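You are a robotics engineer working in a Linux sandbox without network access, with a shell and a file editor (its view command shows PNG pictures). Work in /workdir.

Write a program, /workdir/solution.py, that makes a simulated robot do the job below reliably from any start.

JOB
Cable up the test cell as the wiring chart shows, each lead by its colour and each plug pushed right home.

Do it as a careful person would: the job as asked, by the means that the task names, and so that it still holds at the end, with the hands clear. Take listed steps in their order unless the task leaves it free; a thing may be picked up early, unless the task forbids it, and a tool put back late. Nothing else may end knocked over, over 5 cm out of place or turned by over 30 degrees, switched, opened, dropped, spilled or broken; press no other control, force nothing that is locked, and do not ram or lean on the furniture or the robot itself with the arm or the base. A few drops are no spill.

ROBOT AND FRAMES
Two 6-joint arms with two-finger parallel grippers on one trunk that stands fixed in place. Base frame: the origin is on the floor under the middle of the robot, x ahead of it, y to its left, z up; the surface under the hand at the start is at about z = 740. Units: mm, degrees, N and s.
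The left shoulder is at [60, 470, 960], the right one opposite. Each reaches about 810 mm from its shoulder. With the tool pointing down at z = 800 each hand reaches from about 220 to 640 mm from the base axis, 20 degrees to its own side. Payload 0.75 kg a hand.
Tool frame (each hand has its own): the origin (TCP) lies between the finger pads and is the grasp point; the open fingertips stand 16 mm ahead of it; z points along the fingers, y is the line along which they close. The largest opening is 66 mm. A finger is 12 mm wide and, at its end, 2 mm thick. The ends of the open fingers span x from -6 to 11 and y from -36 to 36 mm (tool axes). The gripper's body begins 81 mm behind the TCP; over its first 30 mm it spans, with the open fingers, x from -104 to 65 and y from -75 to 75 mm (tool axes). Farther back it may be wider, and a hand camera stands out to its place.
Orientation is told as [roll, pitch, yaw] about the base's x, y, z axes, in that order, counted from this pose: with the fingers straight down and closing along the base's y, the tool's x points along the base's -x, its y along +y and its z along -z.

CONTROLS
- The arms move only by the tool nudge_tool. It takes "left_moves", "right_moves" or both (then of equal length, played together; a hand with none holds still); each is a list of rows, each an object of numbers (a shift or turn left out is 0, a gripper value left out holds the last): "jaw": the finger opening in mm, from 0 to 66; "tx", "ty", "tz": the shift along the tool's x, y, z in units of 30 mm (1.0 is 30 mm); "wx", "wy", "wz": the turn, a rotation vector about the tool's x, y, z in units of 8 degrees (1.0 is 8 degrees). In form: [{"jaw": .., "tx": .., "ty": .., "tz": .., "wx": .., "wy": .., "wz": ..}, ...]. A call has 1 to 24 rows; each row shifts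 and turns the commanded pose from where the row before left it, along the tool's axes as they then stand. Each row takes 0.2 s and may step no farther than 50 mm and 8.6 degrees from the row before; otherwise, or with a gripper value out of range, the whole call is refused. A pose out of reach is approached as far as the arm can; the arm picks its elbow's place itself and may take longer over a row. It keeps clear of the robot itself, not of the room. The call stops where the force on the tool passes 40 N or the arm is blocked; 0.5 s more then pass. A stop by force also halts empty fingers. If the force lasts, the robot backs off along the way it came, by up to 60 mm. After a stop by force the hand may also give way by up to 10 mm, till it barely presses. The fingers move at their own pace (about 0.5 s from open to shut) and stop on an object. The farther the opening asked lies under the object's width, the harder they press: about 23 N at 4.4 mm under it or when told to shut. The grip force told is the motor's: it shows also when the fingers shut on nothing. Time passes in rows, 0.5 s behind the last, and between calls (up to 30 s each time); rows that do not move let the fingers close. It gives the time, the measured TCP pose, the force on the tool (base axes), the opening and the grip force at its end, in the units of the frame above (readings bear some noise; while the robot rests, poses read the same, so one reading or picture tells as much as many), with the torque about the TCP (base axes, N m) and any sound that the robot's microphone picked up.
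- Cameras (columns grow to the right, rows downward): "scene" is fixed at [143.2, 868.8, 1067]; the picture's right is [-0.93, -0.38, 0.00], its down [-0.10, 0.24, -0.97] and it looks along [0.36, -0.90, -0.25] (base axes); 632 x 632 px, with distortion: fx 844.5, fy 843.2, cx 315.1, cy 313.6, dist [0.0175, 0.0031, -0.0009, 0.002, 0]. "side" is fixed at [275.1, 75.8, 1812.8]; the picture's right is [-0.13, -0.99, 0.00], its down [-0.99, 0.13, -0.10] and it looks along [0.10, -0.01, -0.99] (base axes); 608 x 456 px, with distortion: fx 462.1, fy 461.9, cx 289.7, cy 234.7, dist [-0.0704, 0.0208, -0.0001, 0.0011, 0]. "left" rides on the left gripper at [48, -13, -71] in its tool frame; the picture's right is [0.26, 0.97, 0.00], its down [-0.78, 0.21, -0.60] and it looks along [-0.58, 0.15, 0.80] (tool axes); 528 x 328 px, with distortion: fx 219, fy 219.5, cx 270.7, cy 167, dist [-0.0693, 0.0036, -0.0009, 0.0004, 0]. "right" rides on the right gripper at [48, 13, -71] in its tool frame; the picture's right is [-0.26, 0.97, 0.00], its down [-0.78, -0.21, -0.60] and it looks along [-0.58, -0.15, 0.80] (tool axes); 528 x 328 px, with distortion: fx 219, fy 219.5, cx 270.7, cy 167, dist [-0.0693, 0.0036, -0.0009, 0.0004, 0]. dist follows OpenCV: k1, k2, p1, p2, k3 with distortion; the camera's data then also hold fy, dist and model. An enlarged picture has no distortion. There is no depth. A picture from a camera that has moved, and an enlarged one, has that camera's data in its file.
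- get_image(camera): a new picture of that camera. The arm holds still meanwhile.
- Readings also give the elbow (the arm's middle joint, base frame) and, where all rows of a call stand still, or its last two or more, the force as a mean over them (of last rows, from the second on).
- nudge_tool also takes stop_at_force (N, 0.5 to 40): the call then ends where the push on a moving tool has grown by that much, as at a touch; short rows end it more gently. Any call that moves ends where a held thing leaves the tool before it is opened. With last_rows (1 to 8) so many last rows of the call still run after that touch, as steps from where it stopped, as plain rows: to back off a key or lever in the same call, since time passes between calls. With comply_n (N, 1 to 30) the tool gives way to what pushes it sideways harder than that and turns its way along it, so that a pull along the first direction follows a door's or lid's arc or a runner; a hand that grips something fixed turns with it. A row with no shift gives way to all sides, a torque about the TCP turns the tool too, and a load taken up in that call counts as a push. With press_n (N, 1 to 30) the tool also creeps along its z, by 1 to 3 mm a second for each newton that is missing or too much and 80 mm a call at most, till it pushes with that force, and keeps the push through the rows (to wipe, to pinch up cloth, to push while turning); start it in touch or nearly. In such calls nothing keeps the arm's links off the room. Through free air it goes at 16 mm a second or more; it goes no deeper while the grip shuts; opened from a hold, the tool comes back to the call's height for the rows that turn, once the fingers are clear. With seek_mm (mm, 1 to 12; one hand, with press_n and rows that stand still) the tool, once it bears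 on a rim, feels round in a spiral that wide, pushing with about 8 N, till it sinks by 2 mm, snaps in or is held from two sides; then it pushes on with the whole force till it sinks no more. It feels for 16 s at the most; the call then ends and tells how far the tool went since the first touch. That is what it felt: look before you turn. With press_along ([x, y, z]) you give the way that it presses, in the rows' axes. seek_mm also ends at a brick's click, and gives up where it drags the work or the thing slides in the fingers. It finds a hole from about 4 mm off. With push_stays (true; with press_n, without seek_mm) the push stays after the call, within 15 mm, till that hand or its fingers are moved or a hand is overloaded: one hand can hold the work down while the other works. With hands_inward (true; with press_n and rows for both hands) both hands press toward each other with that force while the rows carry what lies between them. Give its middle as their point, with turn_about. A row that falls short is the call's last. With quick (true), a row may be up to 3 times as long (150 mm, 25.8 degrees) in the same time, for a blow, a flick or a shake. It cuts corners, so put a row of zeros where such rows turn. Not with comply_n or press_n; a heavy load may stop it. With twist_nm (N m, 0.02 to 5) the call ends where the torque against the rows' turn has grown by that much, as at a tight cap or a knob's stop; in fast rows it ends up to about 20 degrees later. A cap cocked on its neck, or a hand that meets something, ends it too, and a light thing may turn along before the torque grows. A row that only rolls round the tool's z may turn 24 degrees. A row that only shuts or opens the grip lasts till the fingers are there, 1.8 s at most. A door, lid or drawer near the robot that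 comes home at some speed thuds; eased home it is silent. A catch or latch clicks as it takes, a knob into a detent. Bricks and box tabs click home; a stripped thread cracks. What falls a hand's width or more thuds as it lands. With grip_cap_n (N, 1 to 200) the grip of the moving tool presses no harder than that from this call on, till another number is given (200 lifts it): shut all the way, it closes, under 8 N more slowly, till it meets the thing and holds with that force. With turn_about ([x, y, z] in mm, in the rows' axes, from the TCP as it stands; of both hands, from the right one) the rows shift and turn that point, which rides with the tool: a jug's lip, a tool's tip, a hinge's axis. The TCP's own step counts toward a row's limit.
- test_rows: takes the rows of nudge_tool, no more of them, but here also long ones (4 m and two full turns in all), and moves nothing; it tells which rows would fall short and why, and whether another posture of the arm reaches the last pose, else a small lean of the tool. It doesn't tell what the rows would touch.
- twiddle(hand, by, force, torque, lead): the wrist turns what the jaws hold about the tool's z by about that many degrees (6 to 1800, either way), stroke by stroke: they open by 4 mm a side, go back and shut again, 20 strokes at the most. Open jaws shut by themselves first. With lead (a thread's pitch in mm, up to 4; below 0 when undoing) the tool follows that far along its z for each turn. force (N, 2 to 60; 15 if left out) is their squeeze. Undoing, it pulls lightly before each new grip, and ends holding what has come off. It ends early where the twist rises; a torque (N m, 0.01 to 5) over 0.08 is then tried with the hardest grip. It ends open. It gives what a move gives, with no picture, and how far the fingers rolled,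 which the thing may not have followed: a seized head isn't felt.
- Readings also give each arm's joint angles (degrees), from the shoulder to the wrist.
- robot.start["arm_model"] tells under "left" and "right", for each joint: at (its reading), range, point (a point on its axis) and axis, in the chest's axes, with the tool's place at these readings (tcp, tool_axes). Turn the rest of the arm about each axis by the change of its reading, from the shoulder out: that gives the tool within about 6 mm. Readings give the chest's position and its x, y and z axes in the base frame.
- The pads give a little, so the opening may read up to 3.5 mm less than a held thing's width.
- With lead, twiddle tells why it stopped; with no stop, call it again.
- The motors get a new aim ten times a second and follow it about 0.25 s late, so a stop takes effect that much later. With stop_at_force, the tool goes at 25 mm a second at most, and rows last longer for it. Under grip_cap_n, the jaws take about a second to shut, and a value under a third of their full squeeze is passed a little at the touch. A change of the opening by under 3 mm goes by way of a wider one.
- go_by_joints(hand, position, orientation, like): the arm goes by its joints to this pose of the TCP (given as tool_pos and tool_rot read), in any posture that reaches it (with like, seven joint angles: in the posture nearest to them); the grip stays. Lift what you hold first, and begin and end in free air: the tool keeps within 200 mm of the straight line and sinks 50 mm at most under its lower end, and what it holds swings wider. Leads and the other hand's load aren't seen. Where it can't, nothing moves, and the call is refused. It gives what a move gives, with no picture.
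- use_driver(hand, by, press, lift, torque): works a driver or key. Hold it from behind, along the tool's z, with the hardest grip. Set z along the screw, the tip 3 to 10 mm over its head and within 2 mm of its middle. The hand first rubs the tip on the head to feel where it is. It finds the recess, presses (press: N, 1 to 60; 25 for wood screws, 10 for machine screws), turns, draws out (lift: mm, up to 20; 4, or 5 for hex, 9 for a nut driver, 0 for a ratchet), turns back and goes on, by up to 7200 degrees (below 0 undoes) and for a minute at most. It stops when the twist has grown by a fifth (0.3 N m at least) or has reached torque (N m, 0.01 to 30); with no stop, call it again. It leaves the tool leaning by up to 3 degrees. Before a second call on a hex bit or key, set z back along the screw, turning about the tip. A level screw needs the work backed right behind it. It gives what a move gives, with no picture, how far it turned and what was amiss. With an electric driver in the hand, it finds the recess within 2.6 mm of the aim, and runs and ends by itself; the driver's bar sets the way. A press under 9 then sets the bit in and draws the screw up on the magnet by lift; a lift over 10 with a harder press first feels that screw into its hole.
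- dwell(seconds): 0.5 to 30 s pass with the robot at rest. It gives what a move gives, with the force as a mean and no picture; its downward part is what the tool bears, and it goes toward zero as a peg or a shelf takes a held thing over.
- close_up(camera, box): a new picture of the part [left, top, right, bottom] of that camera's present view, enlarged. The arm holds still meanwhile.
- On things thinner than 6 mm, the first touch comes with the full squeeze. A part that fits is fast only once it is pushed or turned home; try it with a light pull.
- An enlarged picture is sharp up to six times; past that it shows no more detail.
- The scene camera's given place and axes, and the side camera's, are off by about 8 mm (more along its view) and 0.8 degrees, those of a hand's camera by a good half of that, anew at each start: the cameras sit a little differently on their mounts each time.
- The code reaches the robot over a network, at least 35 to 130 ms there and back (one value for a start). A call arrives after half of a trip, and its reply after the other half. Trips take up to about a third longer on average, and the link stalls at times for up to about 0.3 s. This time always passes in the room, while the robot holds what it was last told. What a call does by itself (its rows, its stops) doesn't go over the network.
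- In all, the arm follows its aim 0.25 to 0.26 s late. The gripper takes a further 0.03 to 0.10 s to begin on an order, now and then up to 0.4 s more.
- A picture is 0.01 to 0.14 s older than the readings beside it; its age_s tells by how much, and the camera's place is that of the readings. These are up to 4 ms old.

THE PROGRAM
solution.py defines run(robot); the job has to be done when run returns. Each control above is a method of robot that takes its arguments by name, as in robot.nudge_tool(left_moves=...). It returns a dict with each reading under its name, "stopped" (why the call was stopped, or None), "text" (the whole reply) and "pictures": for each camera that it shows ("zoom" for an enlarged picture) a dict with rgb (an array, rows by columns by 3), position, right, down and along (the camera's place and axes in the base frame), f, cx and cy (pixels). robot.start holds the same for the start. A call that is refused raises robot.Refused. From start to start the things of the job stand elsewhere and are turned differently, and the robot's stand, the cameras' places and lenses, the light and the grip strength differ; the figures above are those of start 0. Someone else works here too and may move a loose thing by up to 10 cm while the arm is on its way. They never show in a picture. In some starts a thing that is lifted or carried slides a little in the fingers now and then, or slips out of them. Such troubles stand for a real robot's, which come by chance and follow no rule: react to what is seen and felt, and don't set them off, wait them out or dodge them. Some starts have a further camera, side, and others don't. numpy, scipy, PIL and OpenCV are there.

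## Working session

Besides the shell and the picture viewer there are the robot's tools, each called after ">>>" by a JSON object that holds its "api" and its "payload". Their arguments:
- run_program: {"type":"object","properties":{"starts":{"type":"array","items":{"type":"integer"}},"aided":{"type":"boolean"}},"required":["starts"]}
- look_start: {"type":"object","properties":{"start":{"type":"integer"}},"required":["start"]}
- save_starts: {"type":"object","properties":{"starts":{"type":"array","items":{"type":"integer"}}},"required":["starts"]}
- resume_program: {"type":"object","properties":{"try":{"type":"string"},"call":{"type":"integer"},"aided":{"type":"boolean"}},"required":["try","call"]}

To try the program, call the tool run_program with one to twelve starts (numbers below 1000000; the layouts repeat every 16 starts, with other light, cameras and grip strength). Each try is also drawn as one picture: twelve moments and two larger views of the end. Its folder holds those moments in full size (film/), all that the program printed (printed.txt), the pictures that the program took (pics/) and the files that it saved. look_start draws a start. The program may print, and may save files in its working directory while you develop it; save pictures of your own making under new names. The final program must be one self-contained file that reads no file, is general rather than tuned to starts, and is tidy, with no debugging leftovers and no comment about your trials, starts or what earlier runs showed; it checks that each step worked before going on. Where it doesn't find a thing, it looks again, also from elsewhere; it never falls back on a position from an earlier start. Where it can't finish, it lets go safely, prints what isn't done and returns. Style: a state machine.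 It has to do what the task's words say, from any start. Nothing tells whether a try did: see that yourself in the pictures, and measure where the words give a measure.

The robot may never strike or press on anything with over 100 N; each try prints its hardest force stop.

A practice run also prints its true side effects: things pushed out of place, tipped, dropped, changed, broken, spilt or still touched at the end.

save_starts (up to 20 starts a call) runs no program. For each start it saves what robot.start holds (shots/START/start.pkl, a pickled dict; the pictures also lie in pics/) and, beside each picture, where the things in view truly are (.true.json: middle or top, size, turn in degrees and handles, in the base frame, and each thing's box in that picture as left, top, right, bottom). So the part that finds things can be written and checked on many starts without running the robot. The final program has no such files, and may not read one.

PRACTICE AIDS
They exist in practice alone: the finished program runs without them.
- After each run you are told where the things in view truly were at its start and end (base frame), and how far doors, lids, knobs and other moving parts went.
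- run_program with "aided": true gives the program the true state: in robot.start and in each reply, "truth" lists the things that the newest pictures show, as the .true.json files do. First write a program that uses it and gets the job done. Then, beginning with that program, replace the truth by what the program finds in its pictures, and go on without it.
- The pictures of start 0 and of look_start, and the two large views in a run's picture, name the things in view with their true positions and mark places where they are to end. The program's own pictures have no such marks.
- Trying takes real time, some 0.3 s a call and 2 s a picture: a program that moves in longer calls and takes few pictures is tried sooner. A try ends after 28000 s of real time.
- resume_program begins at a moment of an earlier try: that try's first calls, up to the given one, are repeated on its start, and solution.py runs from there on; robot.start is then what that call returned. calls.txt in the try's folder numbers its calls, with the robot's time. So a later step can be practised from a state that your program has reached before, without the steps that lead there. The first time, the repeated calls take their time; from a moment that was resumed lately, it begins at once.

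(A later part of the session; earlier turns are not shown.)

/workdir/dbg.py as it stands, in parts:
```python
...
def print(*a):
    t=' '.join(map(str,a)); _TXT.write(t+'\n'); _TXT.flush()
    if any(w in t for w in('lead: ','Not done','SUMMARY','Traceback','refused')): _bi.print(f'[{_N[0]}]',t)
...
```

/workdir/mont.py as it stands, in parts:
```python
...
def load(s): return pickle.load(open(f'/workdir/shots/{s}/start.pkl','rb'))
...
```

```bash
cd /workdir && sed -n 640,660p solution.py; ls runs/039_start162/pics | head -12; python3 - <<'E'
import cv2, numpy as np, glob
tiles=[]
for s in range(160,172):
    f=sorted(glob.glob(f'runs/039_start{s}/film/00_*.png'))[0]
    im=cv2.imread(f)
    h,w=im.shape[:2]
    t=im[int(.14*h):int(.68*h),0:int(.36*w)]
    t=cv2.resize(t,(320,480),interpolation=cv2.INTER_CUBIC)
    cv2.putText(t,str(s),(5,25),0,0.8,(0,0,255),2)
    tiles.append(t)
print(im.shape)
m=np.vstack([np.hstack(tiles[i:i+4]) for i in (0,4,8)])
cv2.imwrite('v/charts039.png',m)
E
head -5 runs/039_start162/calls.txt | cut -c1-300; grep -il "thud" runs/039_start*/calls.txt
```

```text
PLUGS = {
    "red": Plug("red", 12.7, 14.9, (10.8, 8.2), collar=8),
    "green": Plug("green", 12.7, 14.9, (10.8, 8.2), collar=8),
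    "white": Plug("white", 17, 12.3, (11, 11.75, 4.8)),
    "yellow": Plug("yellow", 15, 12, (12, 11.3, 6.4)),
}

# The wiring chart, with the hand on whose side each lead runs.
Lead = namedtuple("Lead", "colour side sockets")
WIRING = [
    Lead("green", "left", (("controller", "ENABLE"), ("enabling switch", "ENABLE"))),
    Lead("red", "left", (("controller", "STOP"), ("stop station", "STOP"))),
    Lead("white", "right", (("controller", "USB"), ("cell camera", "USB"))),
    Lead("yellow", "right", (("controller", "LAN"), ("network switch", "2"))),
]
LEADS = {lead.colour: lead for lead in WIRING}


def cable_path(here, there):
    """How a cable lies between sockets at two places along the row: points (x, y) of its half next to the first."""
    span = abs(there - here)
000_left.json
000_left.png
000_right.json
000_right.png
000_scene.json
000_scene.png
000_side.json
000_side.png
004_zoom.json
004_zoom.png
007_zoom.json
007_zoom.png
(400, 640, 3)
1 1.4 s go_by_joints
2 2.7 s go_by_joints
3 4.0 s nudge_tool
4 4.1 s close_up
5 7.6 s nudge_tool
```

View /workdir/v/charts039.png

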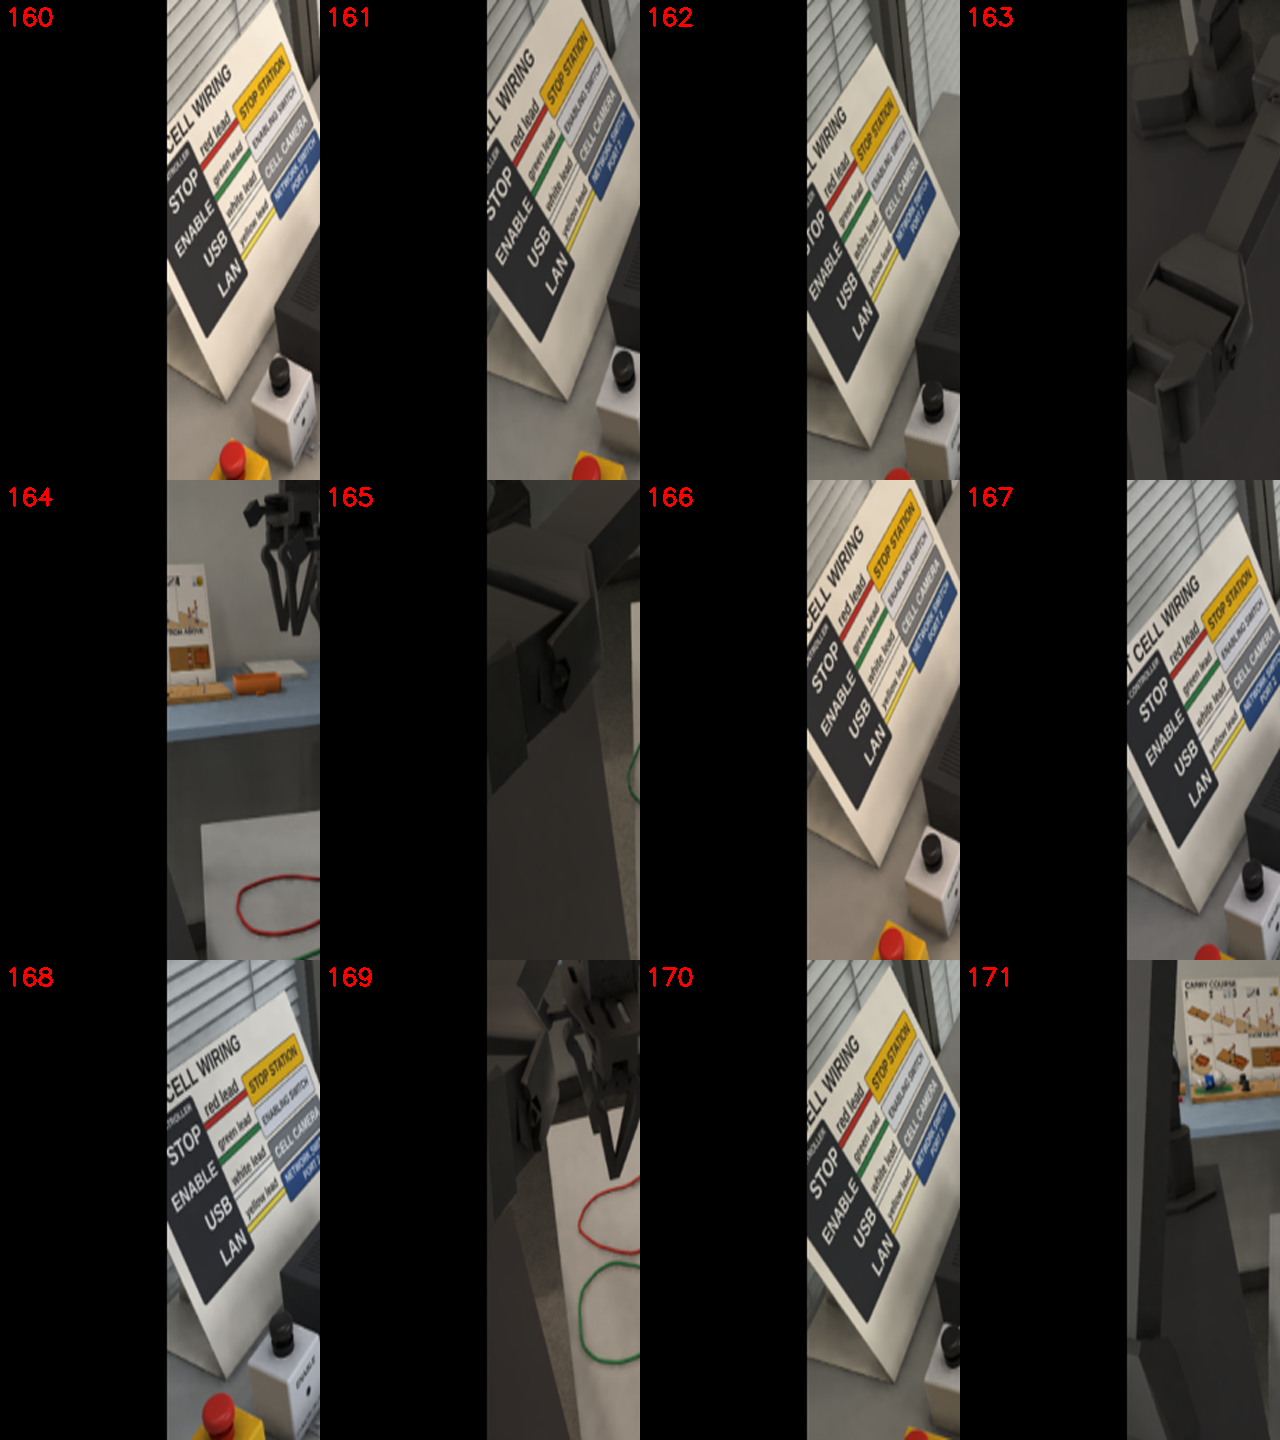

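```bash
cd /workdir && sed -n 985,1612p solution.py | cut -c1-130 | head -330
```

```text
GRIPPER_CORNERS = box_corners([-104, 65], [-30, 30], [-81])
OPENINGS = [(13, 4.5), (7, 7.0), (20, 6.0)]  # opening beyond the plug's width, fingertips' height over the table
AIMS = [(0, 0)] * 3 + [(1.2, 0), (0, 1.2), (-1.2, 0), (0, -1.2), (0, 0)]  # off the socket's middle, push by push
MAX_TRIES = 8  # for a socket
MAX_FAULTS = 6  # refused calls and pictures that cannot be worked out
MAX_STRAIN = 12  # degrees outside an arm's easy range
MAX_FORCE = 32  # as read, with the joints' friction
MAX_GAP = 1.0  # between a plug that is home and its device

# How the fingers take a plug: tilted toward its nose, swivelled about the upright, leaning aside; the tips' height.
Grip = namedtuple("Grip", "tilt swivel lean height")


def grasp_on(plug, T, grip):
    """The tool's pose for taking a plug that lies at T. It follows some of the plug's pitch and none of its roll."""
    middle = T @ pose((plug.GRIP, 0, 0))
    pitch = np.clip(-np.degrees(np.arcsin(middle[2, 0])), -7, 7)
    tips = levelled(middle) @ pose(turn=(0, pitch, 0)) @ pose((0, 0, grip.height - plug.height / 2), (grip.lean, 0, 0))
    return tips @ tool_pose((0, 0, 0), grip.tilt, grip.swivel) @ inverse(FINGERTIPS)


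class Job:
    def __init__(self, robot):
        self.robot = robot
        self.hands = {side: Hand(robot, side) for side in ("left", "right")}
        self.hand = self.hands["left"]
        self.home = set()  # the sockets whose plug is home
        self.inspected = set()
        self.tries, self.repushes = Counter(), Counter()  # by socket
        self.loose = {lead: [] for lead in WIRING}  # the poses of the plugs on the table, in the row's frame
        self.unseen = set(WIRING)  # the leads whose plugs have to be looked for
        self.crossings = []  # where cables were seen to cross: (upper lead, lower lead, place in the row's frame)
        self.lead = self.plug = self.socket = self.grip = None
        self.front = None  # the pose of the socket's device, as last seen
        self.lying = None  # the pose of the plug to be taken
        self.held = None  # its pose in the tool's frame
        self.room = 0  # how much wider than the plug the fingers open
        self.pushes = 0  # that have failed since it was taken
        self.force = 0  # of the push

    def run(self):
        state, faults = self.choose, 0
        while state:
            try:
                state = state()
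            except (self.robot.Refused, cv2.error, ValueError) as fault:
                print(f"The step '{state.__name__}' broke off: {fault}")
                faults += 1
                if self.holding() and faults < MAX_FAULTS + 3:
                    state = self.put_down
                else:
                    state = self.choose if faults < MAX_FAULTS else self.report

    # -- Places -------------------------------------------------------------------------------

    @property
    def row(self):
        """The frame of the row of devices: the controller's front."""
        return self.hand.fronts["controller"]

    def in_row(self, T):
        return (inverse(self.row) @ T)[:3, 3]

    def socket_in_row(self, lead, socket):
        fronts, (device, name) = self.hands[lead.side].fronts, socket
        return inverse(fronts["controller"]) @ fronts[device] @ pose((0, FRONTS[device].sockets[name][0], 0))

    def along_row(self, lead, socket):
        return self.socket_in_row(lead, socket)[1, 3]

    def path_from(self, lead, socket):
        return cable_path(*(self.along_row(lead, end) for end in sorted(lead.sockets, key=lambda end: end != socket)))

    def riders(self, lead, T):
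        """The loose plugs whose cables lie over the cable of the plug at T: (lead, distance from that crossing)."""
        for upper, lower, place in self.crossings:
            if lower == lead and min(self.loose[lead], key=lambda other: np.linalg.norm(other[:3, 3] - place)) is T:
                yield from ((upper, np.linalg.norm(other[:3, 3] - place)) for other in self.loose[upper])

    def open_sockets(self, lead):
        return [socket for socket in lead.sockets if socket not in self.home]

    def open_leads(self):
        """The leads with a socket that is still worth a try."""
        return [lead for lead in WIRING if any(self.tries[socket] < MAX_TRIES for socket in self.open_sockets(lead))]

    @property
    def helping(self):
        """Whether the hand is only moving a plug into the other hand's reach."""
        return self.hand.side != self.lead.side

    @property
    def mouth(self):
        """The pose of the socket, which is also that of a plug that is home in it."""
        device, name = self.socket
        return self.front @ pose((0, FRONTS[device].sockets[name][0], 0))

    @property
    def tip(self):
        """The tip of the held plug, in the tool's frame."""
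        return carry(self.held, (self.plug.nose_length, 0, 0))

    @property
    def depth(self):
        """How far that tip is inside the socket."""
        return carry(inverse(self.mouth) @ self.hand.tool, self.tip)[0]

    def before_socket(self, distance, aside=0, above=0):
        """The tool's pose that holds the plug's tip so far before the socket, in line with it."""
        y, z = np.add(AIMS[self.pushes], (aside, above))
        return self.mouth @ pose((-distance - self.plug.nose_length, y, z)) @ inverse(self.held)

    def free_spot(self, y):
        """A pose on the table near that y of the row, clear of the other plugs and cables."""
        taken = [self.plug.spine(T, 100) for plugs in self.loose.values() for T in plugs]
        taken += [self.path_from(lead, socket) for lead in WIRING for socket in lead.sockets if socket in self.home]
        out = self.hands[self.lead.side].out
        spots = [pose((x, y + out * aside, TABLE + self.plug.height / 2 - SOCKET_LEVEL))
                 for x in (-75, -105) for aside in range(-20, 71, 10)]

        def merit(T):
            strain = self.hand.arm.strain(grasp_on(self.plug, self.row @ T, Grip(22, 0, 0, 5)))
            return clearance(self.plug.spine(T), taken) - abs(T[1, 3] - y) / 5 - 2 * strain

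        return self.row @ max(spots, key=merit)

    def best_grip(self, height):
        """The grip that is easiest for the arm, both where the plug lies and where it goes; None if out of reach."""
        hand, plug, options = self.hand, self.plug, []
        destination = self.free_spot(0) if self.helping else self.mouth
        for tilt in (8, 15, 22, 29):
            there = max(hand.arm.strain(grasp_on(plug, destination @ pose((x, 0, 0)), Grip(tilt, 0, 0, height)))
                        for x in (-45, 3))
            for swivel in (0, -12, 12, -24, 24):
                for lean in (0, -8, 8):
                    grip = Grip(tilt, swivel, lean, height + abs(lean) / 6)
                    T = grasp_on(plug, self.lying, grip)
                    here = hand.arm.strain(T)
                    x, _, z = carry(inverse(self.row) @ T, GRIPPER_CORNERS).T
                    if here < MAX_STRAIN and ((x < -15) | (z > TALLEST + 3)).all():
                        oddness = (abs(tilt - 22) + abs(swivel) + 1.3 * abs(lean)) / 3
                        options.append((0.6 * here + there + oddness, grip))
        return min(options)[1] if options else None

    # -- Moves --------------------------------------------------------------------------------

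    def travel(self, target, jaw=None):
        """Go to a pose with the empty hand, at a height that clears the leads."""
        hand = self.hand
        if hand.tool[2, 3] < SOCKET_LEVEL + 35:
            hand.step(raised(hand.tool, SOCKET_LEVEL + 55 - hand.tool[2, 3]), 20)
        return hand.go(target, 10, 35, jaw)

    def park(self):
        hand = self.hand
        if hand.tool[2, 3] < SOCKET_LEVEL + 140:
            self.travel(shifted(hand.tool, (min(400 - hand.tool[0, 3], 0), 0, SOCKET_LEVEL + 160 - hand.tool[2, 3])))
        hand.swing(tool_pose((330, hand.out * 330, 1000), 0, 0))

    def press_on(self, aside=(0, 0, 0)):
        """Lead the plug 2 mm deeper along the socket, with the present force behind it. False if that was stopped."""
        target = shifted(self.before_socket(-self.depth - 2), aside)
        return self.hand.bear(target, self.tip, self.force * self.mouth[:3, 0], self.hand.ways)

    def take_up(self, lead, side, socket=None):
        """Turn to a lead with that hand; the other one makes room."""
        for self.hand in self.hands.values():
            if self.hand.side != side and (self.hand.out * self.hand.tool[1, 3] < 300 or self.hand.tool[2, 3] < 950):
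                self.park()
        self.hand, self.lead, self.plug, self.socket = self.hands[side], lead, PLUGS[lead.colour], socket
        self.held, self.pushes = None, 0
        if socket:
            fronts = self.hands[lead.side].fronts
            self.front = self.row @ inverse(fronts["controller"]) @ fronts[socket[0]]

    def trouble(self, what, state):
        print(f"{self.lead.colour} lead: {what}")
        return state

    def search_failed(self, what):
        self.tries.update(self.open_sockets(self.lead))
        return self.trouble(what, self.choose)

    # -- Looks --------------------------------------------------------------------------------

    def holding(self):
        return self.held is not None and self.plug.width - 4 < self.hand.gap < self.plug.width + 3

    def hiders(self, picture, T):
        """What may hide parts of the plug at T: the fingers, the other leads and the socket's device."""
        device = Solid(carry(self.mouth, box_corners([0, 40], [-25, 25], [-25, 25])))
        return self.hand.hiders + [OtherLeads(picture, self.plug.colour, T), device]

    def seated(self):
        """The room that the lead's plugs take in their sockets: nothing seen there is a loose plug."""
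        room = box_corners([-40, 5], [-12, 12], [-10, 12])
        return [Solid(carry(self.row @ self.socket_in_row(self.lead, socket), room))
                for socket in self.lead.sockets if socket in self.home]

    def see_front(self, device, guess, slack):
        """Look at a whole front that lies within slack mm of the guess; its pose, or None."""
        front = FRONTS[device]
        picture = self.hand.look(carry(guess, front.outline()), slack)
        guess, _ = front.search(picture, guess, (slack, slack, min(slack, 30)), (-5, 0, 5))
        if slack > 20:
            return self.see_front(device, guess, 10)
        seen, marks = front.refine(picture, guess, (10, 10, 10, 5, 5, 8), (5, 3, 2, 1, 0.7), self.hand.hiders)
        return seen if len(marks) > 0.4 * len(front.marks) else None

    def see_socket(self, slack):
        """Correct the pose of the socket's front by what shows of it between the fingers."""
        hand, (device, name) = self.hand, self.socket
        width = 32 if slack > 3 else 14
        picture = hand.look(carry(self.mouth, box_corners([0], [-width, width], [-width, 30])), slack)
        slacks = [s for s in (10, 7, 4, 2, 1, 0.7) if s <= slack]
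        hiders = hand.hiders + self.plug.at(hand.tool @ self.held if self.holding() else self.mouth)
        seen, marks = FRONTS[device].refine(picture, self.front, (1, 1, 1, 0.4, 0.4, 0.4), slacks, hiders,
                                            FRONTS[device].sockets[name][0])
        if len(marks) >= 3:
            self.front = seen
        return len(marks) >= 3

    def see_held(self):
        """Measure how the plug sits in the fingers, where it may have slid or turned. False if it sits badly."""
        hand, plug = self.hand, self.plug
        T, pivot = hand.tool @ self.held, pose((plug.GRIP, 0, 0))
        picture = hand.look(carry(T, plug.corners()), 9)
        guesses = [T @ pivot @ pose((slide, 0, lift), (0, turn, 0)) @ inverse(pivot) for slide, lift, turn in (
            (0, 0, 0), (5, 0, 0), (-5, 0, 0), (0, 0, 14), (0, 0, -14), (0, -4, 0), (0, 4, 0), (10, 0, 0), (-10, 0, 0))]
        spread = (4, 0.5, 4, 8 if plug.round else 3, 8, 1.5)
        seen, share = plug.best_fit(picture, guesses, spread, self.hiders(picture, T))
        if share < 0.72:
            return False
        self.held = inverse(hand.tool) @ seen
        if plug.round:
            self.held = rolled(self.held, np.degrees(np.arctan2(self.held[1, 2], self.held[1, 1])))
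        x, _, z = (inverse(self.held) @ FINGERTIPS)[:3, 3]
        return -28 < x < -8 and z < 4 and 0 < np.degrees(np.arcsin(self.held[2, 0])) < 42

    def see_lying(self, reach):
        """Measure the plug on the table, which lies within reach mm of where it was last seen."""
        plug, last = self.plug, self.lying
        picture = self.hand.look(carry(last, plug.corners()), reach)

        def doubt(sighting):
            change = twist_of(inverse(levelled(last)) @ sighting[0])
            return np.linalg.norm(change[:2]) / 200 + abs(change[5]) / 600 - sighting[1]

        def guesses():
            if reach < 20:
                yield last
            sightings = plug.sightings(picture, levelled(last), (-45 - reach, 10 + reach), (-20 - reach, 20 + reach),
                                       self.seated())
            yield from (T @ pose((x, 0, 0)) for T, _ in sorted(sightings, key=doubt)[:2] for x in (0, -4, 4))

        spread = (6, 6, 4, 10 if plug.round else 4, 3, 8)
        seen, share = plug.best_fit(picture, guesses(), spread, self.hiders(picture, last),
                                    lambda T: rolled(levelled(T), roll_of(T) * plug.round))
        if share > 0.74:
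            self.lying = seen
        return share > 0.74

    def see_gap(self):
        """How far the shoulder of the plug in the socket stands off the front; None if no plug is made out there."""
        plug = self.plug
        picture = self.hand.look(carry(self.mouth, plug.corners()), 12)
        guesses = [self.mouth @ pose((x, 0, 0)) for x in (0, -4, -8)]
        spread = (4, 0.5, 0.5, 10 if plug.round else 2, 2, 1.5)
        self.lying, share = plug.best_fit(picture, guesses, spread, self.hiders(picture, self.mouth))
        if share < 0.74:
            return None
        # The distance from the camera is the least sure part: take the line of sight where it meets the socket's level.
        eye, shoulder = carry(inverse(self.mouth), [picture.eye, self.lying[:3, 3]])
        return shoulder[2] * (eye - shoulder)[0] / (eye - shoulder)[2] - shoulder[0]

    # -- States -------------------------------------------------------------------------------

    def choose(self):
        """Take up next a plug that drags no other along and whose cable will lie clear of those still loose."""
        leads = self.open_leads()
        if not leads:
            return self.inspect
        for lead in sorted(leads, key=lambda lead: lead.side != self.hand.side):
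            if lead in self.unseen:
                self.take_up(lead, lead.side)
                return self.find if all(device in self.hand.fronts for device, _ in lead.sockets) else self.survey

        options = []
        for lead in leads:
            # The inner plug goes to the controller, the outer one to the device.
            plugs = sorted(self.loose[lead], key=lambda T: self.hands[lead.side].out * T[1, 3])
            sockets = self.open_sockets(lead)
            if len(plugs) == 1:
                sockets.sort(key=lambda socket: abs(self.along_row(lead, socket) - plugs[0][1, 3]))
            for T, socket in zip(plugs, sockets):
                others = [self.plug.spine(other) for plugs in self.loose.values() for other in plugs if other is not T]
                path = np.vstack([self.path_from(lead, end) for end in lead.sockets if end in self.home | {socket}])
                drag = max((np.clip((170 - distance) / 3, 0, 30) for _, distance in self.riders(lead, T)), default=0)
                merit = clearance(path, others) - drag - 8 * max(self.tries[socket] - 2, 0)
                if self.tries[socket] < MAX_TRIES:
                    options.append((merit + 4 * (lead.side == self.hand.side), lead, socket, T))
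        if not options:
            self.unseen.update(leads)
            self.tries.update(socket for lead in leads for socket in self.open_sockets(lead))
            return self.choose
        _, lead, socket, T = max(options, key=lambda option: option[0])
        self.take_up(lead, lead.side, socket)
        self.tries[socket] += 1
        self.unseen.update([lead], (upper for upper, distance in self.riders(lead, T) if distance < 200))
        self.loose[lead] = [other for other in self.loose[lead] if other is not T]
        self.lying = self.row @ T
        return self.approach

    def survey(self):
        """Find the fingertips and the fronts of this hand's devices, and from them the arm's own error."""
        hand = self.hand
        for y in (200, 260, 140):
            hand.swing(tool_pose((330, hand.out * y, 910), 0, 0))
            hand.set_jaw(66)
            if hand.find_fingertips():
                break
        else:
            return self.search_failed("the camera does not show the fingertips")
        sightings, rough = [], {}

        def record(device, guess, slack):
            seen = self.see_front(device, guess, slack)
            if seen is not None:
                sightings.append((device, hand.joints, inverse(hand.tool) @ seen))
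                rough.update(hand.calibrate(sightings))
```

```bash
cd /workdir && cat runs/039_start163/pics/000_scene.json | head -c 600; echo; python3 - <<'E'
import cv2, numpy as np, glob, json
# rectify the chart from whichever saved picture shows the most of it
c=np.array([779.,-44,873]); a=np.radians(-100); u=np.array([np.cos(a),np.sin(a),0]); n=np.array([-u[1],u[0],0])
tiles=[]
for s in (163,164,165,169,171,160):
    best=[]
    for j in glob.glob(f'runs/039_start{s}/pics/*.json'):
        d=json.load(open(j))
        if 'position' not in d: continue
        p,r,dn,al=(np.array(d[k],float) for k in('position','right','down','along'))
        up=np.array([0,0,1.])*np.cos(.35)+n*np.sin(.35)
        U,V=np.meshgrid(np.linspace(-230,230,24),np.linspace(160,-160,16))
        P=c+U[...,None]*u+V[...,None]*up-p
        z=P@al
        if (z<50).any(): continue
        x=P@r/z*d['f']+d['cx'];y=P@dn/z*d['f']+d['cy']
        from PIL import Image
        w,h=Image.open(j[:-5]+'.png').size
        ins=((x>0)&(x<w)&(y>0)&(y<h)).mean()
        best.append((ins,j))
    best.sort(reverse=True)
    print(s,[(round(i,2),j.split('/')[-1]) for i,j in best[:4]])
    row=[]
    for ins,j in best[:3]:
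        d=json.load(open(j)); im=cv2.imread(j[:-5]+'.png')
        p,r,dn,al=(np.array(d[k],float) for k in('position','right','down','along'))
        U,V=np.meshgrid(np.linspace(-260,260,420),np.linspace(150,-150,240))
        P=c+U[...,None]*u+V[...,None]*up-p; z=P@al
        x=P@r/z*d['f']+d['cx'];y=P@dn/z*d['f']+d['cy']
        t=cv2.remap(im,x.astype('f4'),y.astype('f4'),cv2.INTER_CUBIC)
        cv2.putText(t,f"{s} {j.split('/')[-1][:-5]}",(3,15),0,0.5,(0,0,255),1)
        row.append(t)
    tiles.append(np.hstack(row))
cv2.imwrite('v/charts039b.png',np.vstack(tiles))
E
```

```text
{"position": [261.0, -901.2, 1750.1], "right": [0.9884, -0.1519, 0.0], "down": [-0.1082, -0.7041, -0.7019], "along": [0.1066, 0.6937, -0.7123], "f": 844.5, "cx": 315.1, "cy": 313.6, "fy": 843.2, "dist": [0.0175, 0.0031, -0.0009, 0.002, 0], "model": "radial", "age_s": 0.04}
163 [(np.float64(0.92), '000_scene.json'), (np.float64(0.88), '009_zoom.json'), (np.float64(0.88), '007_zoom.json'), (np.float64(0.84), '000_side.json')]
164 [(np.float64(0.89), '007_zoom.json'), (np.float64(0.84), '000_scene.json'), (np.float64(0.84), '000_side.json'), (np.float64(0.72), '047_zoom.json')]
165 [(np.float64(0.89), '007_zoom.json'), (np.float64(0.86), '000_scene.json'), (np.float64(0.86), '046_zoom.json'), (np.float64(0.84), '000_side.json')]
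169 [(np.float64(0.99), '000_scene.json'), (np.float64(0.96), '000_side.json'), (np.float64(0.86), '007_zoom.json'), (np.float64(0.79), '000_right.json')]
171 [(np.float64(0.9), '000_side.json'), (np.float64(0.85), '000_scene.json'), (np.float64(0.84), '007_zoom.json'), (np.float64(0.83), '045_zoom.json')]
160 [(np.float64(1.0), '000_side.json'), (np.float64(0.91), '000_scene.json'), (np.float64(0.89), '046_zoom.json'), (np.float64(0.84), '000_left.json')]
```

View /workdir/v/charts039b.png

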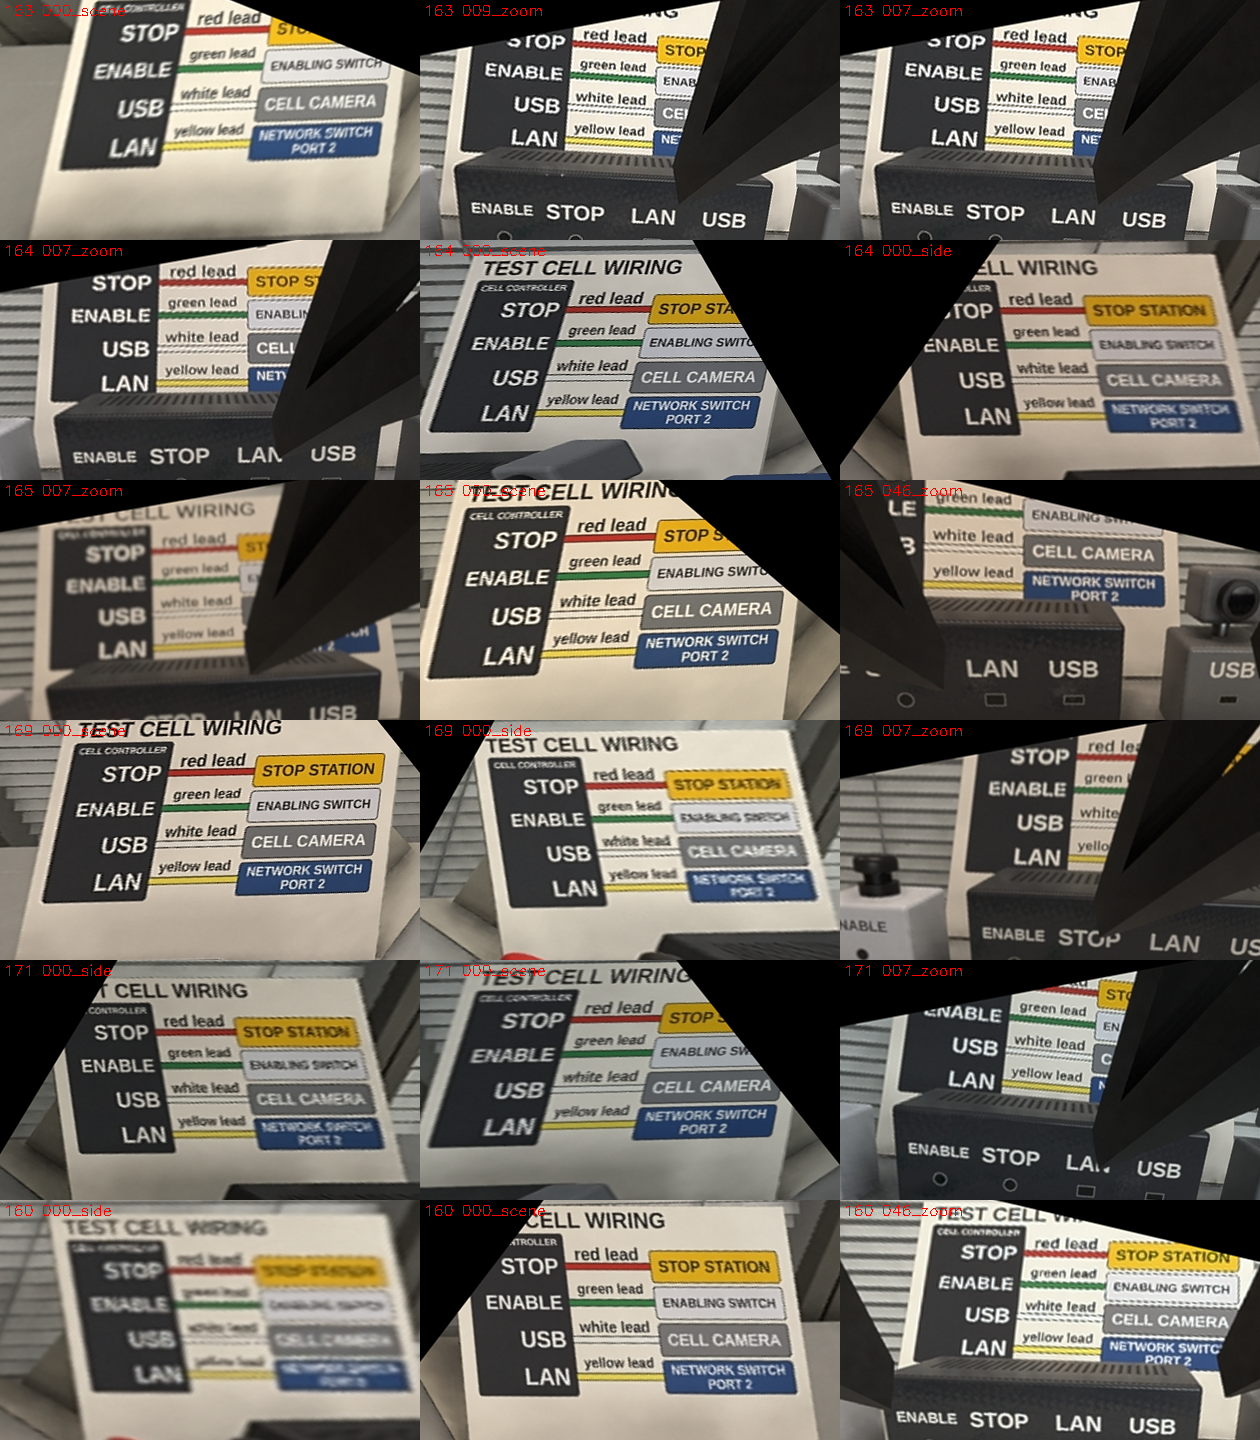

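```bash
cd /workdir && sed -n 1315,1612p solution.py
```

```text
            return seen is not None

        for x, y in ((310, 40), (270, -30), (350, 120)):
            self.travel(tool_pose((x, hand.out * y, 890), 52, 0))
            ahead = pose((x + 225, 0, SOCKET_LEVEL))
            picture = hand.look(carry(ahead, box_corners([-60, 60], [-190, 190], [-40, 40])))
            guess, score = FRONTS["controller"].search(picture, ahead, (90, 130, 35), (-20, -10, 0, 10, 20))
            if score > 0.3 and record("controller", guess, 8):
                break
        else:
            return self.search_failed("the controller is not to be seen")

        devices = [device for lead in WIRING if lead.side == hand.side for device, _ in lead.sockets[1:]]
        for y, back in ((260, 170), (190, 210), (340, 190)):
            missing = [device for device in devices if device not in rough]
            if missing:
                self.travel(rough["controller"] @ tool_pose((-back, hand.out * y, 135), 35, 0))
                stretch = box_corners([0], [hand.out * 120, hand.out * 470], [-45, 45])
                picture = hand.look(carry(rough["controller"], stretch))
                for device in missing:
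                    picture.pose = hand.tool @ hand.mount
                    beside = rough["controller"] @ pose((0, hand.out * 310, 0))
                    guess, score = FRONTS[device].search(picture, beside, (30, 160, 30), (-6, 0, 6))
                    if score > 0.4:
                        record(device, guess, 8)

        # The last looks are taken from close by, in the posture for plugging in.
        far = len(sightings)
        for device in sorted(rough, key=lambda name: -hand.out * rough[name][1, 3]):
            middle, tilt = (hand.out * 55, 26) if device == "controller" else (0, 17)
            for back, up in ((135, 65), (90, 36)):
                self.travel(rough[device] @ tool_pose((-back, middle, up), tilt + (back - 90) / 8, 0))
                if not record(device, rough[device], 16):
                    record(device, rough[device], 60)
        near = {device: rough[device] for device, _, _ in sightings[far:]}
        if not all(device in near for device, _ in self.lead.sockets):
            return self.search_failed("one of its devices is not to be seen")
        hand.fronts.update(near)
        return self.find

    def find(self):
        """Look over the table for the lead's loose plugs and for where its cable crosses others."""
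        hand, lead = self.hand, self.lead
        wanted, found = len(self.open_sockets(lead)), []
        x, y = -110, np.mean([self.along_row(lead, socket) for socket in lead.sockets])
        if self.loose[lead]:
            x, y = np.mean([T[:2, 3] for T in self.loose[lead]], 0)
        for back, aside in ((0, 0), (1, 0), (0, 1), (0, -1), (1, 1), (1, -1), (0, 2), (0, -2), (1, 2), (1, -2)):
            middle = np.array([np.clip(x, -150, -110) - 110 * back, y + hand.out * 130 * aside])
            middle[1] = hand.out * max(hand.out * middle[1], -40)
            view = self.row @ tool_pose((middle[0] - 70 + 30 * back, middle[1], 170), 20 - 7 * back, 0)
            if hand.out * middle[1] > 520 or hand.arm.strain(view) > MAX_STRAIN:
                continue
            self.travel(view, jaw=66)
            picture = hand.look(carry(self.row, box_corners(middle[0] + np.array([-100, 100]),
                                                            middle[1] + np.array([-170, 170]), [-35])))
            xs, ys = (middle[0] - 140, -8), (middle[1] - 260, middle[1] + 260)
            self.crossings += [(LEADS[upper], LEADS[lower], place)
                               for upper, lower, place in Plan(picture, self.row, xs, ys, 5, hand.hiders).crossings()]
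            found += self.plug.sightings(picture, self.row, xs, ys, self.seated())
            found.sort(key=lambda sighting: -sighting[1])
            found = [(T, score) for n, (T, score) in enumerate(found)
                     if all(np.linalg.norm(T[:2, 3] - other[:2, 3]) > 30 for other, _ in found[:n])]
            if sum(score > 1.0 for _, score in found) >= wanted and (back or aside or wanted == 1):
                break
        self.loose[lead] = [inverse(self.row) @ T for T, _ in found[:wanted]]
        self.unseen.discard(lead)
        return self.choose if found else self.search_failed("no loose plug is to be seen")

    def approach(self):
        """Hover over the plug, measure it and choose the grip. A plug out of reach is left to the other hand."""
        hand, plug, variant = self.hand, self.plug, self.tries[self.socket] - 1
        self.grip = self.best_grip(OPENINGS[0][1])
        for _ in range(2):
            across = hand.out * self.in_row(self.lying)[1] < -20
            if not self.helping and across and (self.grip is None or variant > 2):
                return self.hand_over
            if self.grip is None:
                break
            expected = self.lying
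            self.travel(grasp_on(plug, self.lying, self.grip) @ pose((0, 0, -78)), jaw=50)
            if not self.see_lying(32):
                return self.trouble("the plug is not where it was seen", self.choose)
            # Beside another cable the fingers open less and stay higher.
            others = OtherLeads(hand.picture, plug.colour, self.lying)
            crowded = others.meets(hand.picture.eye, carry(self.lying, plug.flanks())).mean() > 0.08
            self.room, height = OPENINGS[(variant + crowded) % len(OPENINGS)]
            self.grip = self.best_grip(height)
            change = twist_of(inverse(levelled(expected)) @ levelled(self.lying))
            if self.grip and np.linalg.norm(change[:2]) < 20 and abs(change[5]) < 12:
                break
        return self.grasp if self.grip else self.trouble("the plug lies out of reach", self.choose)

    def hand_over(self):
        """Call in the other hand for a plug that lies on its side."""
        T = inverse(self.row) @ self.lying
        other = next(hand for hand in self.hands.values() if hand is not self.hand)
        if not other.fronts:
            return self.trouble("the plug lies out of reach", self.choose)
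        self.take_up(self.lead, other.side, self.socket)
        self.lying = self.row @ T
        return self.approach

    def grasp(self):
        """Come down on the plug, looking again on the way, and shut the fingers on it."""
        hand, plug, grip = self.hand, self.plug, self.grip

        def over_plug(height):
            return raised(grasp_on(plug, self.lying, grip), height)

        hand.go(over_plug(24), 4.0, 12, plug.width + self.room + abs(grip.swivel) / 4, 2)
        if not self.see_lying(14):
            return self.trouble("the plug is not where it was seen", self.choose)
        hand.go(over_plug(12), 2.5, 4, steps=2)
        hand.advance(over_plug(0), FINGERTIPS[:3, 3], np.array([0, 0, -1.0]))
        for correction in range(4):
            if not self.see_lying(10):
                return self.trouble("the plug is not between the fingers", self.choose)
            miss = np.abs(twist_of(inverse(hand.tool) @ over_plug(0))[:3] / (2.5, 3.0, 1.8)).max()
            if miss < 1 or correction == 3:
                break
            hand.step(over_plug(0), 2)
        if miss > 2.2:
            return self.trouble("the fingers do not get down beside the plug", self.choose)
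        # Shutting the fingers centres the plug and squares it to them.
        square = inverse(grasp_on(plug, np.eye(4), grip._replace(swivel=0, lean=0))) @ pose((plug.GRIP, 0, 0))
        middle = rolled(self.lying, -roll_of(self.lying)) @ pose((plug.GRIP, 0, 0))
        offset = twist_of(inverse(hand.tool @ square) @ middle) * (1, 0, 1, 0, 1, 0)
        self.held = square @ pose(offset[:3], offset[3:]) @ pose((-plug.GRIP, 0, 0))
        hand.set_jaw(0)
        if not self.holding():
            return self.trouble(f"the fingers shut to {hand.gap:.0f} mm, not on the plug alone", self.let_go)
        return self.push if np.linalg.norm((inverse(self.mouth) @ self.lying)[:3, 3]) < 14 else self.carry

    def carry(self):
        """Lift the plug and bring it before its socket, over the plugs that are in."""
        hand = self.hand
        end = self.before_socket(62)
        far = abs((inverse(end) @ hand.tool)[1, 3]) > 45
        level = SOCKET_LEVEL + (40 if far else 20)
        lifted = raised(hand.tool, level - hand.tool[2, 3])
        ahead = self.in_row(lifted)[0] + (95 if far else 70)
        arrived = hand.step(shifted(lifted, -max(ahead, 0) * self.row[:3, 0]), 14)
        if arrived and self.holding() and not self.helping:
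            arrived = hand.step(raised(end, level - end[2, 3]), 16)
        if not self.holding():
            return self.trouble("the plug slipped out", self.let_go)
        if not arrived:
            return self.trouble("the lead is held back", self.put_down)
        return self.put_down if self.helping else self.sight

    def sight(self):
        """From a hand's breadth before the socket, where it shows between the fingers, measure it and the plug."""
        hand = self.hand
        for aside, above, slack in ((9, 0, 7), (17, 5, 7), (2, -5, 10), (12, -8, 10)):
            hand.go(self.before_socket(45, -hand.out * aside, above), 5.0, 8)
            if not self.holding():
                return self.trouble("the plug slipped out", self.let_go)
            if not self.see_held():
                return self.trouble("the plug sits askew in the fingers", self.put_down)
            if self.see_socket(slack):
                return self.align
        return self.trouble("the socket is not to be seen", self.put_down)

    def align(self):
        """Bring the plug's tip up to the socket in ever shorter steps, so that no joint has to turn back."""
        hand, way = self.hand, self.mouth[:3, 0]
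        hand.step(self.before_socket(26), 4)
        self.see_socket(3)
        for distance in (14, 8, 3.5):
            hand.advance(self.before_socket(distance), self.tip, way)
            if not self.holding():
                return self.trouble("the plug slipped out", self.let_go)
            if distance == 14:
                if not self.see_held():
                    return self.trouble("the plug sits askew in the fingers", self.put_down)
                self.see_socket(2)
        return self.push

    def push(self):
        """Slide the plug in and, where it meets resistance, push ever harder along the socket till it snaps."""
        hand, way, full = self.hand, self.mouth[:3, 0], self.plug.nose_length
        line, snaps, steer = self.before_socket(0), hand.snaps, np.zeros(3)
        self.force = 0
        for _ in range(24):
            depth = self.depth
            if not self.press_on(steer * (depth < 2)):
                break
            if hand.snaps > snaps:
                return self.seat
            miss = carry(hand.tool, self.tip) - carry(line, self.tip) - self.depth * way
            if -2.5 < self.depth < 1.2 and np.linalg.norm(miss) > 1 and np.linalg.norm(steer) < 1.8:
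                steer -= 0.7 * miss
            elif self.depth < depth + 1.2:
                self.force += 3
            # A tip that has not got in is on the rim, and more force would not help.
            most = 7 if self.depth < 1.2 else 13 if self.depth < 3.5 else 30
            if self.force > most or np.linalg.norm(hand.force) > MAX_FORCE or self.depth > full + 4:
                break
        hand.relax()
        if hand.snaps > snaps:
            return self.release
        # No snap was heard: the depth decides, once it is seen that the plug has not slid back in the fingers.
        if self.depth > full - 2 and self.holding() and self.see_held() and self.depth > full - 2:
            return self.release
        return self.withdraw

    def seat(self):
        """The snap comes a little short of home: push on till the plug goes no deeper."""
        self.force = np.clip(self.force - 2, 13, 21)
        for _ in range(3):
            depth = self.depth
            if not self.press_on() or self.depth < depth + 0.4:
                break
        self.hand.relax()
        return self.release

    def withdraw(self):
        """Draw the plug back for another try."""
        hand = self.hand
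        if self.holding():
            hand.step(shifted(hand.tool, -(self.depth + 15) * self.mouth[:3, 0]), 4)
        if not self.holding():
            return self.trouble("the plug slipped out", self.let_go)
        if self.pushes + 1 == len(AIMS):
            return self.trouble("the plug does not go in", self.put_down)
        self.pushes += 1
        return self.sight

    def release(self):
        """Let go of the plug in its socket and draw the fingers off upward."""
        hand = self.hand
        hand.set_jaw(self.plug.width + 18)
        self.held = None
        hand.step(shifted(hand.tool, -10 * self.mouth[:3, 0] + (0, 0, 45)), 10)
        self.home.add(self.socket)
        self.inspected.clear()
        return self.choose

    def put_down(self):
        """Lay the plug on a free spot of the table."""
        hand = self.hand
        spot = self.free_spot(0 if self.helping else self.in_row(hand.tool)[1]) @ inverse(self.held)
        for height, pace in ((45, 12), (3, 6)):
            if self.holding():
                hand.step(raised(spot, height), pace)
        return self.let_go

    def let_go(self):
        self.loose[self.lead].append(inverse(self.row) @ self.hand.tool @ self.held)
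        self.hand.set_jaw(self.plug.width + 16)
        self.held = None
        return self.choose

    def inspect(self):
        """Turn to a plug that has not been looked at since the last one went in."""
        due = [(lead, socket) for lead in WIRING for socket in lead.sockets if socket in self.home - self.inspected]
        if not due:
            return self.choose if self.open_leads() else self.finish
        lead, socket = min(due, key=lambda pair: (pair[0].side != self.hand.side, self.along_row(*pair)))
        self.take_up(lead, lead.side, socket)
        self.inspected.add(socket)
        return self.check

    def check(self):
        """See that the plug's shoulder lies against its socket. If not, it is pushed again, or looked for."""
        hand, plug, (device, name) = self.hand, self.plug, self.socket
        self.room, self.grip = OPENINGS[0][0], Grip(22, 0, 0, OPENINGS[0][1])
        for aside in (0, 15, -15):
            self.travel(grasp_on(plug, self.mouth, self.grip) @ pose((0, aside, -45)), jaw=60)
            if not self.see_socket(7):
                continue
            gap = self.see_gap()
            # What a firm push does not close is an error of the view.
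            if gap is not None and gap < MAX_GAP + 0.5 * self.repushes[self.socket]:
                return self.inspect
            if gap is not None or FRONTS[device].shows_empty(hand.picture, self.front, name):
                self.home.discard(self.socket)
                self.unseen.add(self.lead)
                self.repushes[self.socket] += 1
                again = gap is not None and self.repushes[self.socket] <= 3
                return self.trouble("the plug is not right home", self.grasp if again else self.inspect)
        return self.trouble(f"the plug went into the {device}, but cannot be made out there", self.inspect)

    def finish(self):
        for self.hand in self.hands.values():
            self.park()
        return self.report

    def report(self):
        for lead in WIRING:
            for device, name in self.open_sockets(lead):
                print(f"Not done: the {lead.colour} lead is not home in socket {name} of the {device}.")
        return None


def run(robot):
    Job(robot).run()
```

```bash
cd /workdir && python3 - <<'E'
import cv2, numpy as np, glob, json
for s,lo,hi in ((167,0,1000),(162,0,1000)):
    fs=sorted(glob.glob(f'runs/039_start{s}/pics/*_zoom.png'))
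    sel=[]
    for f in fs:
        d=json.load(open(f[:-4]+'.json'))
        # right-hand camera: picture's right tells the two mounts apart poorly, so use the place
        if d['position'][1]<20: sel.append(f)
    print(s,len(fs),len(sel))
    tiles=[]
    for f in sel:
        im=cv2.imread(f); h,w=im.shape[:2]; k=min(128/w,112/h)
        t=np.zeros((112,128,3),np.uint8); r=cv2.resize(im,(int(w*k),int(h*k)),interpolation=cv2.INTER_AREA); t[:r.shape[0],:r.shape[1]]=r
        cv2.putText(t,f.split('/')[-1][:3],(2,12),0,0.45,(0,0,255),1); tiles.append(t)
    while len(tiles)%11: tiles.append(np.zeros((112,128,3),np.uint8))
    cv2.imwrite(f'v/seq{s}.png',np.vstack([np.hstack(tiles[i:i+11]) for i in range(0,len(tiles),11)]))
E
```

```text
167 122 63
162 150 77
```

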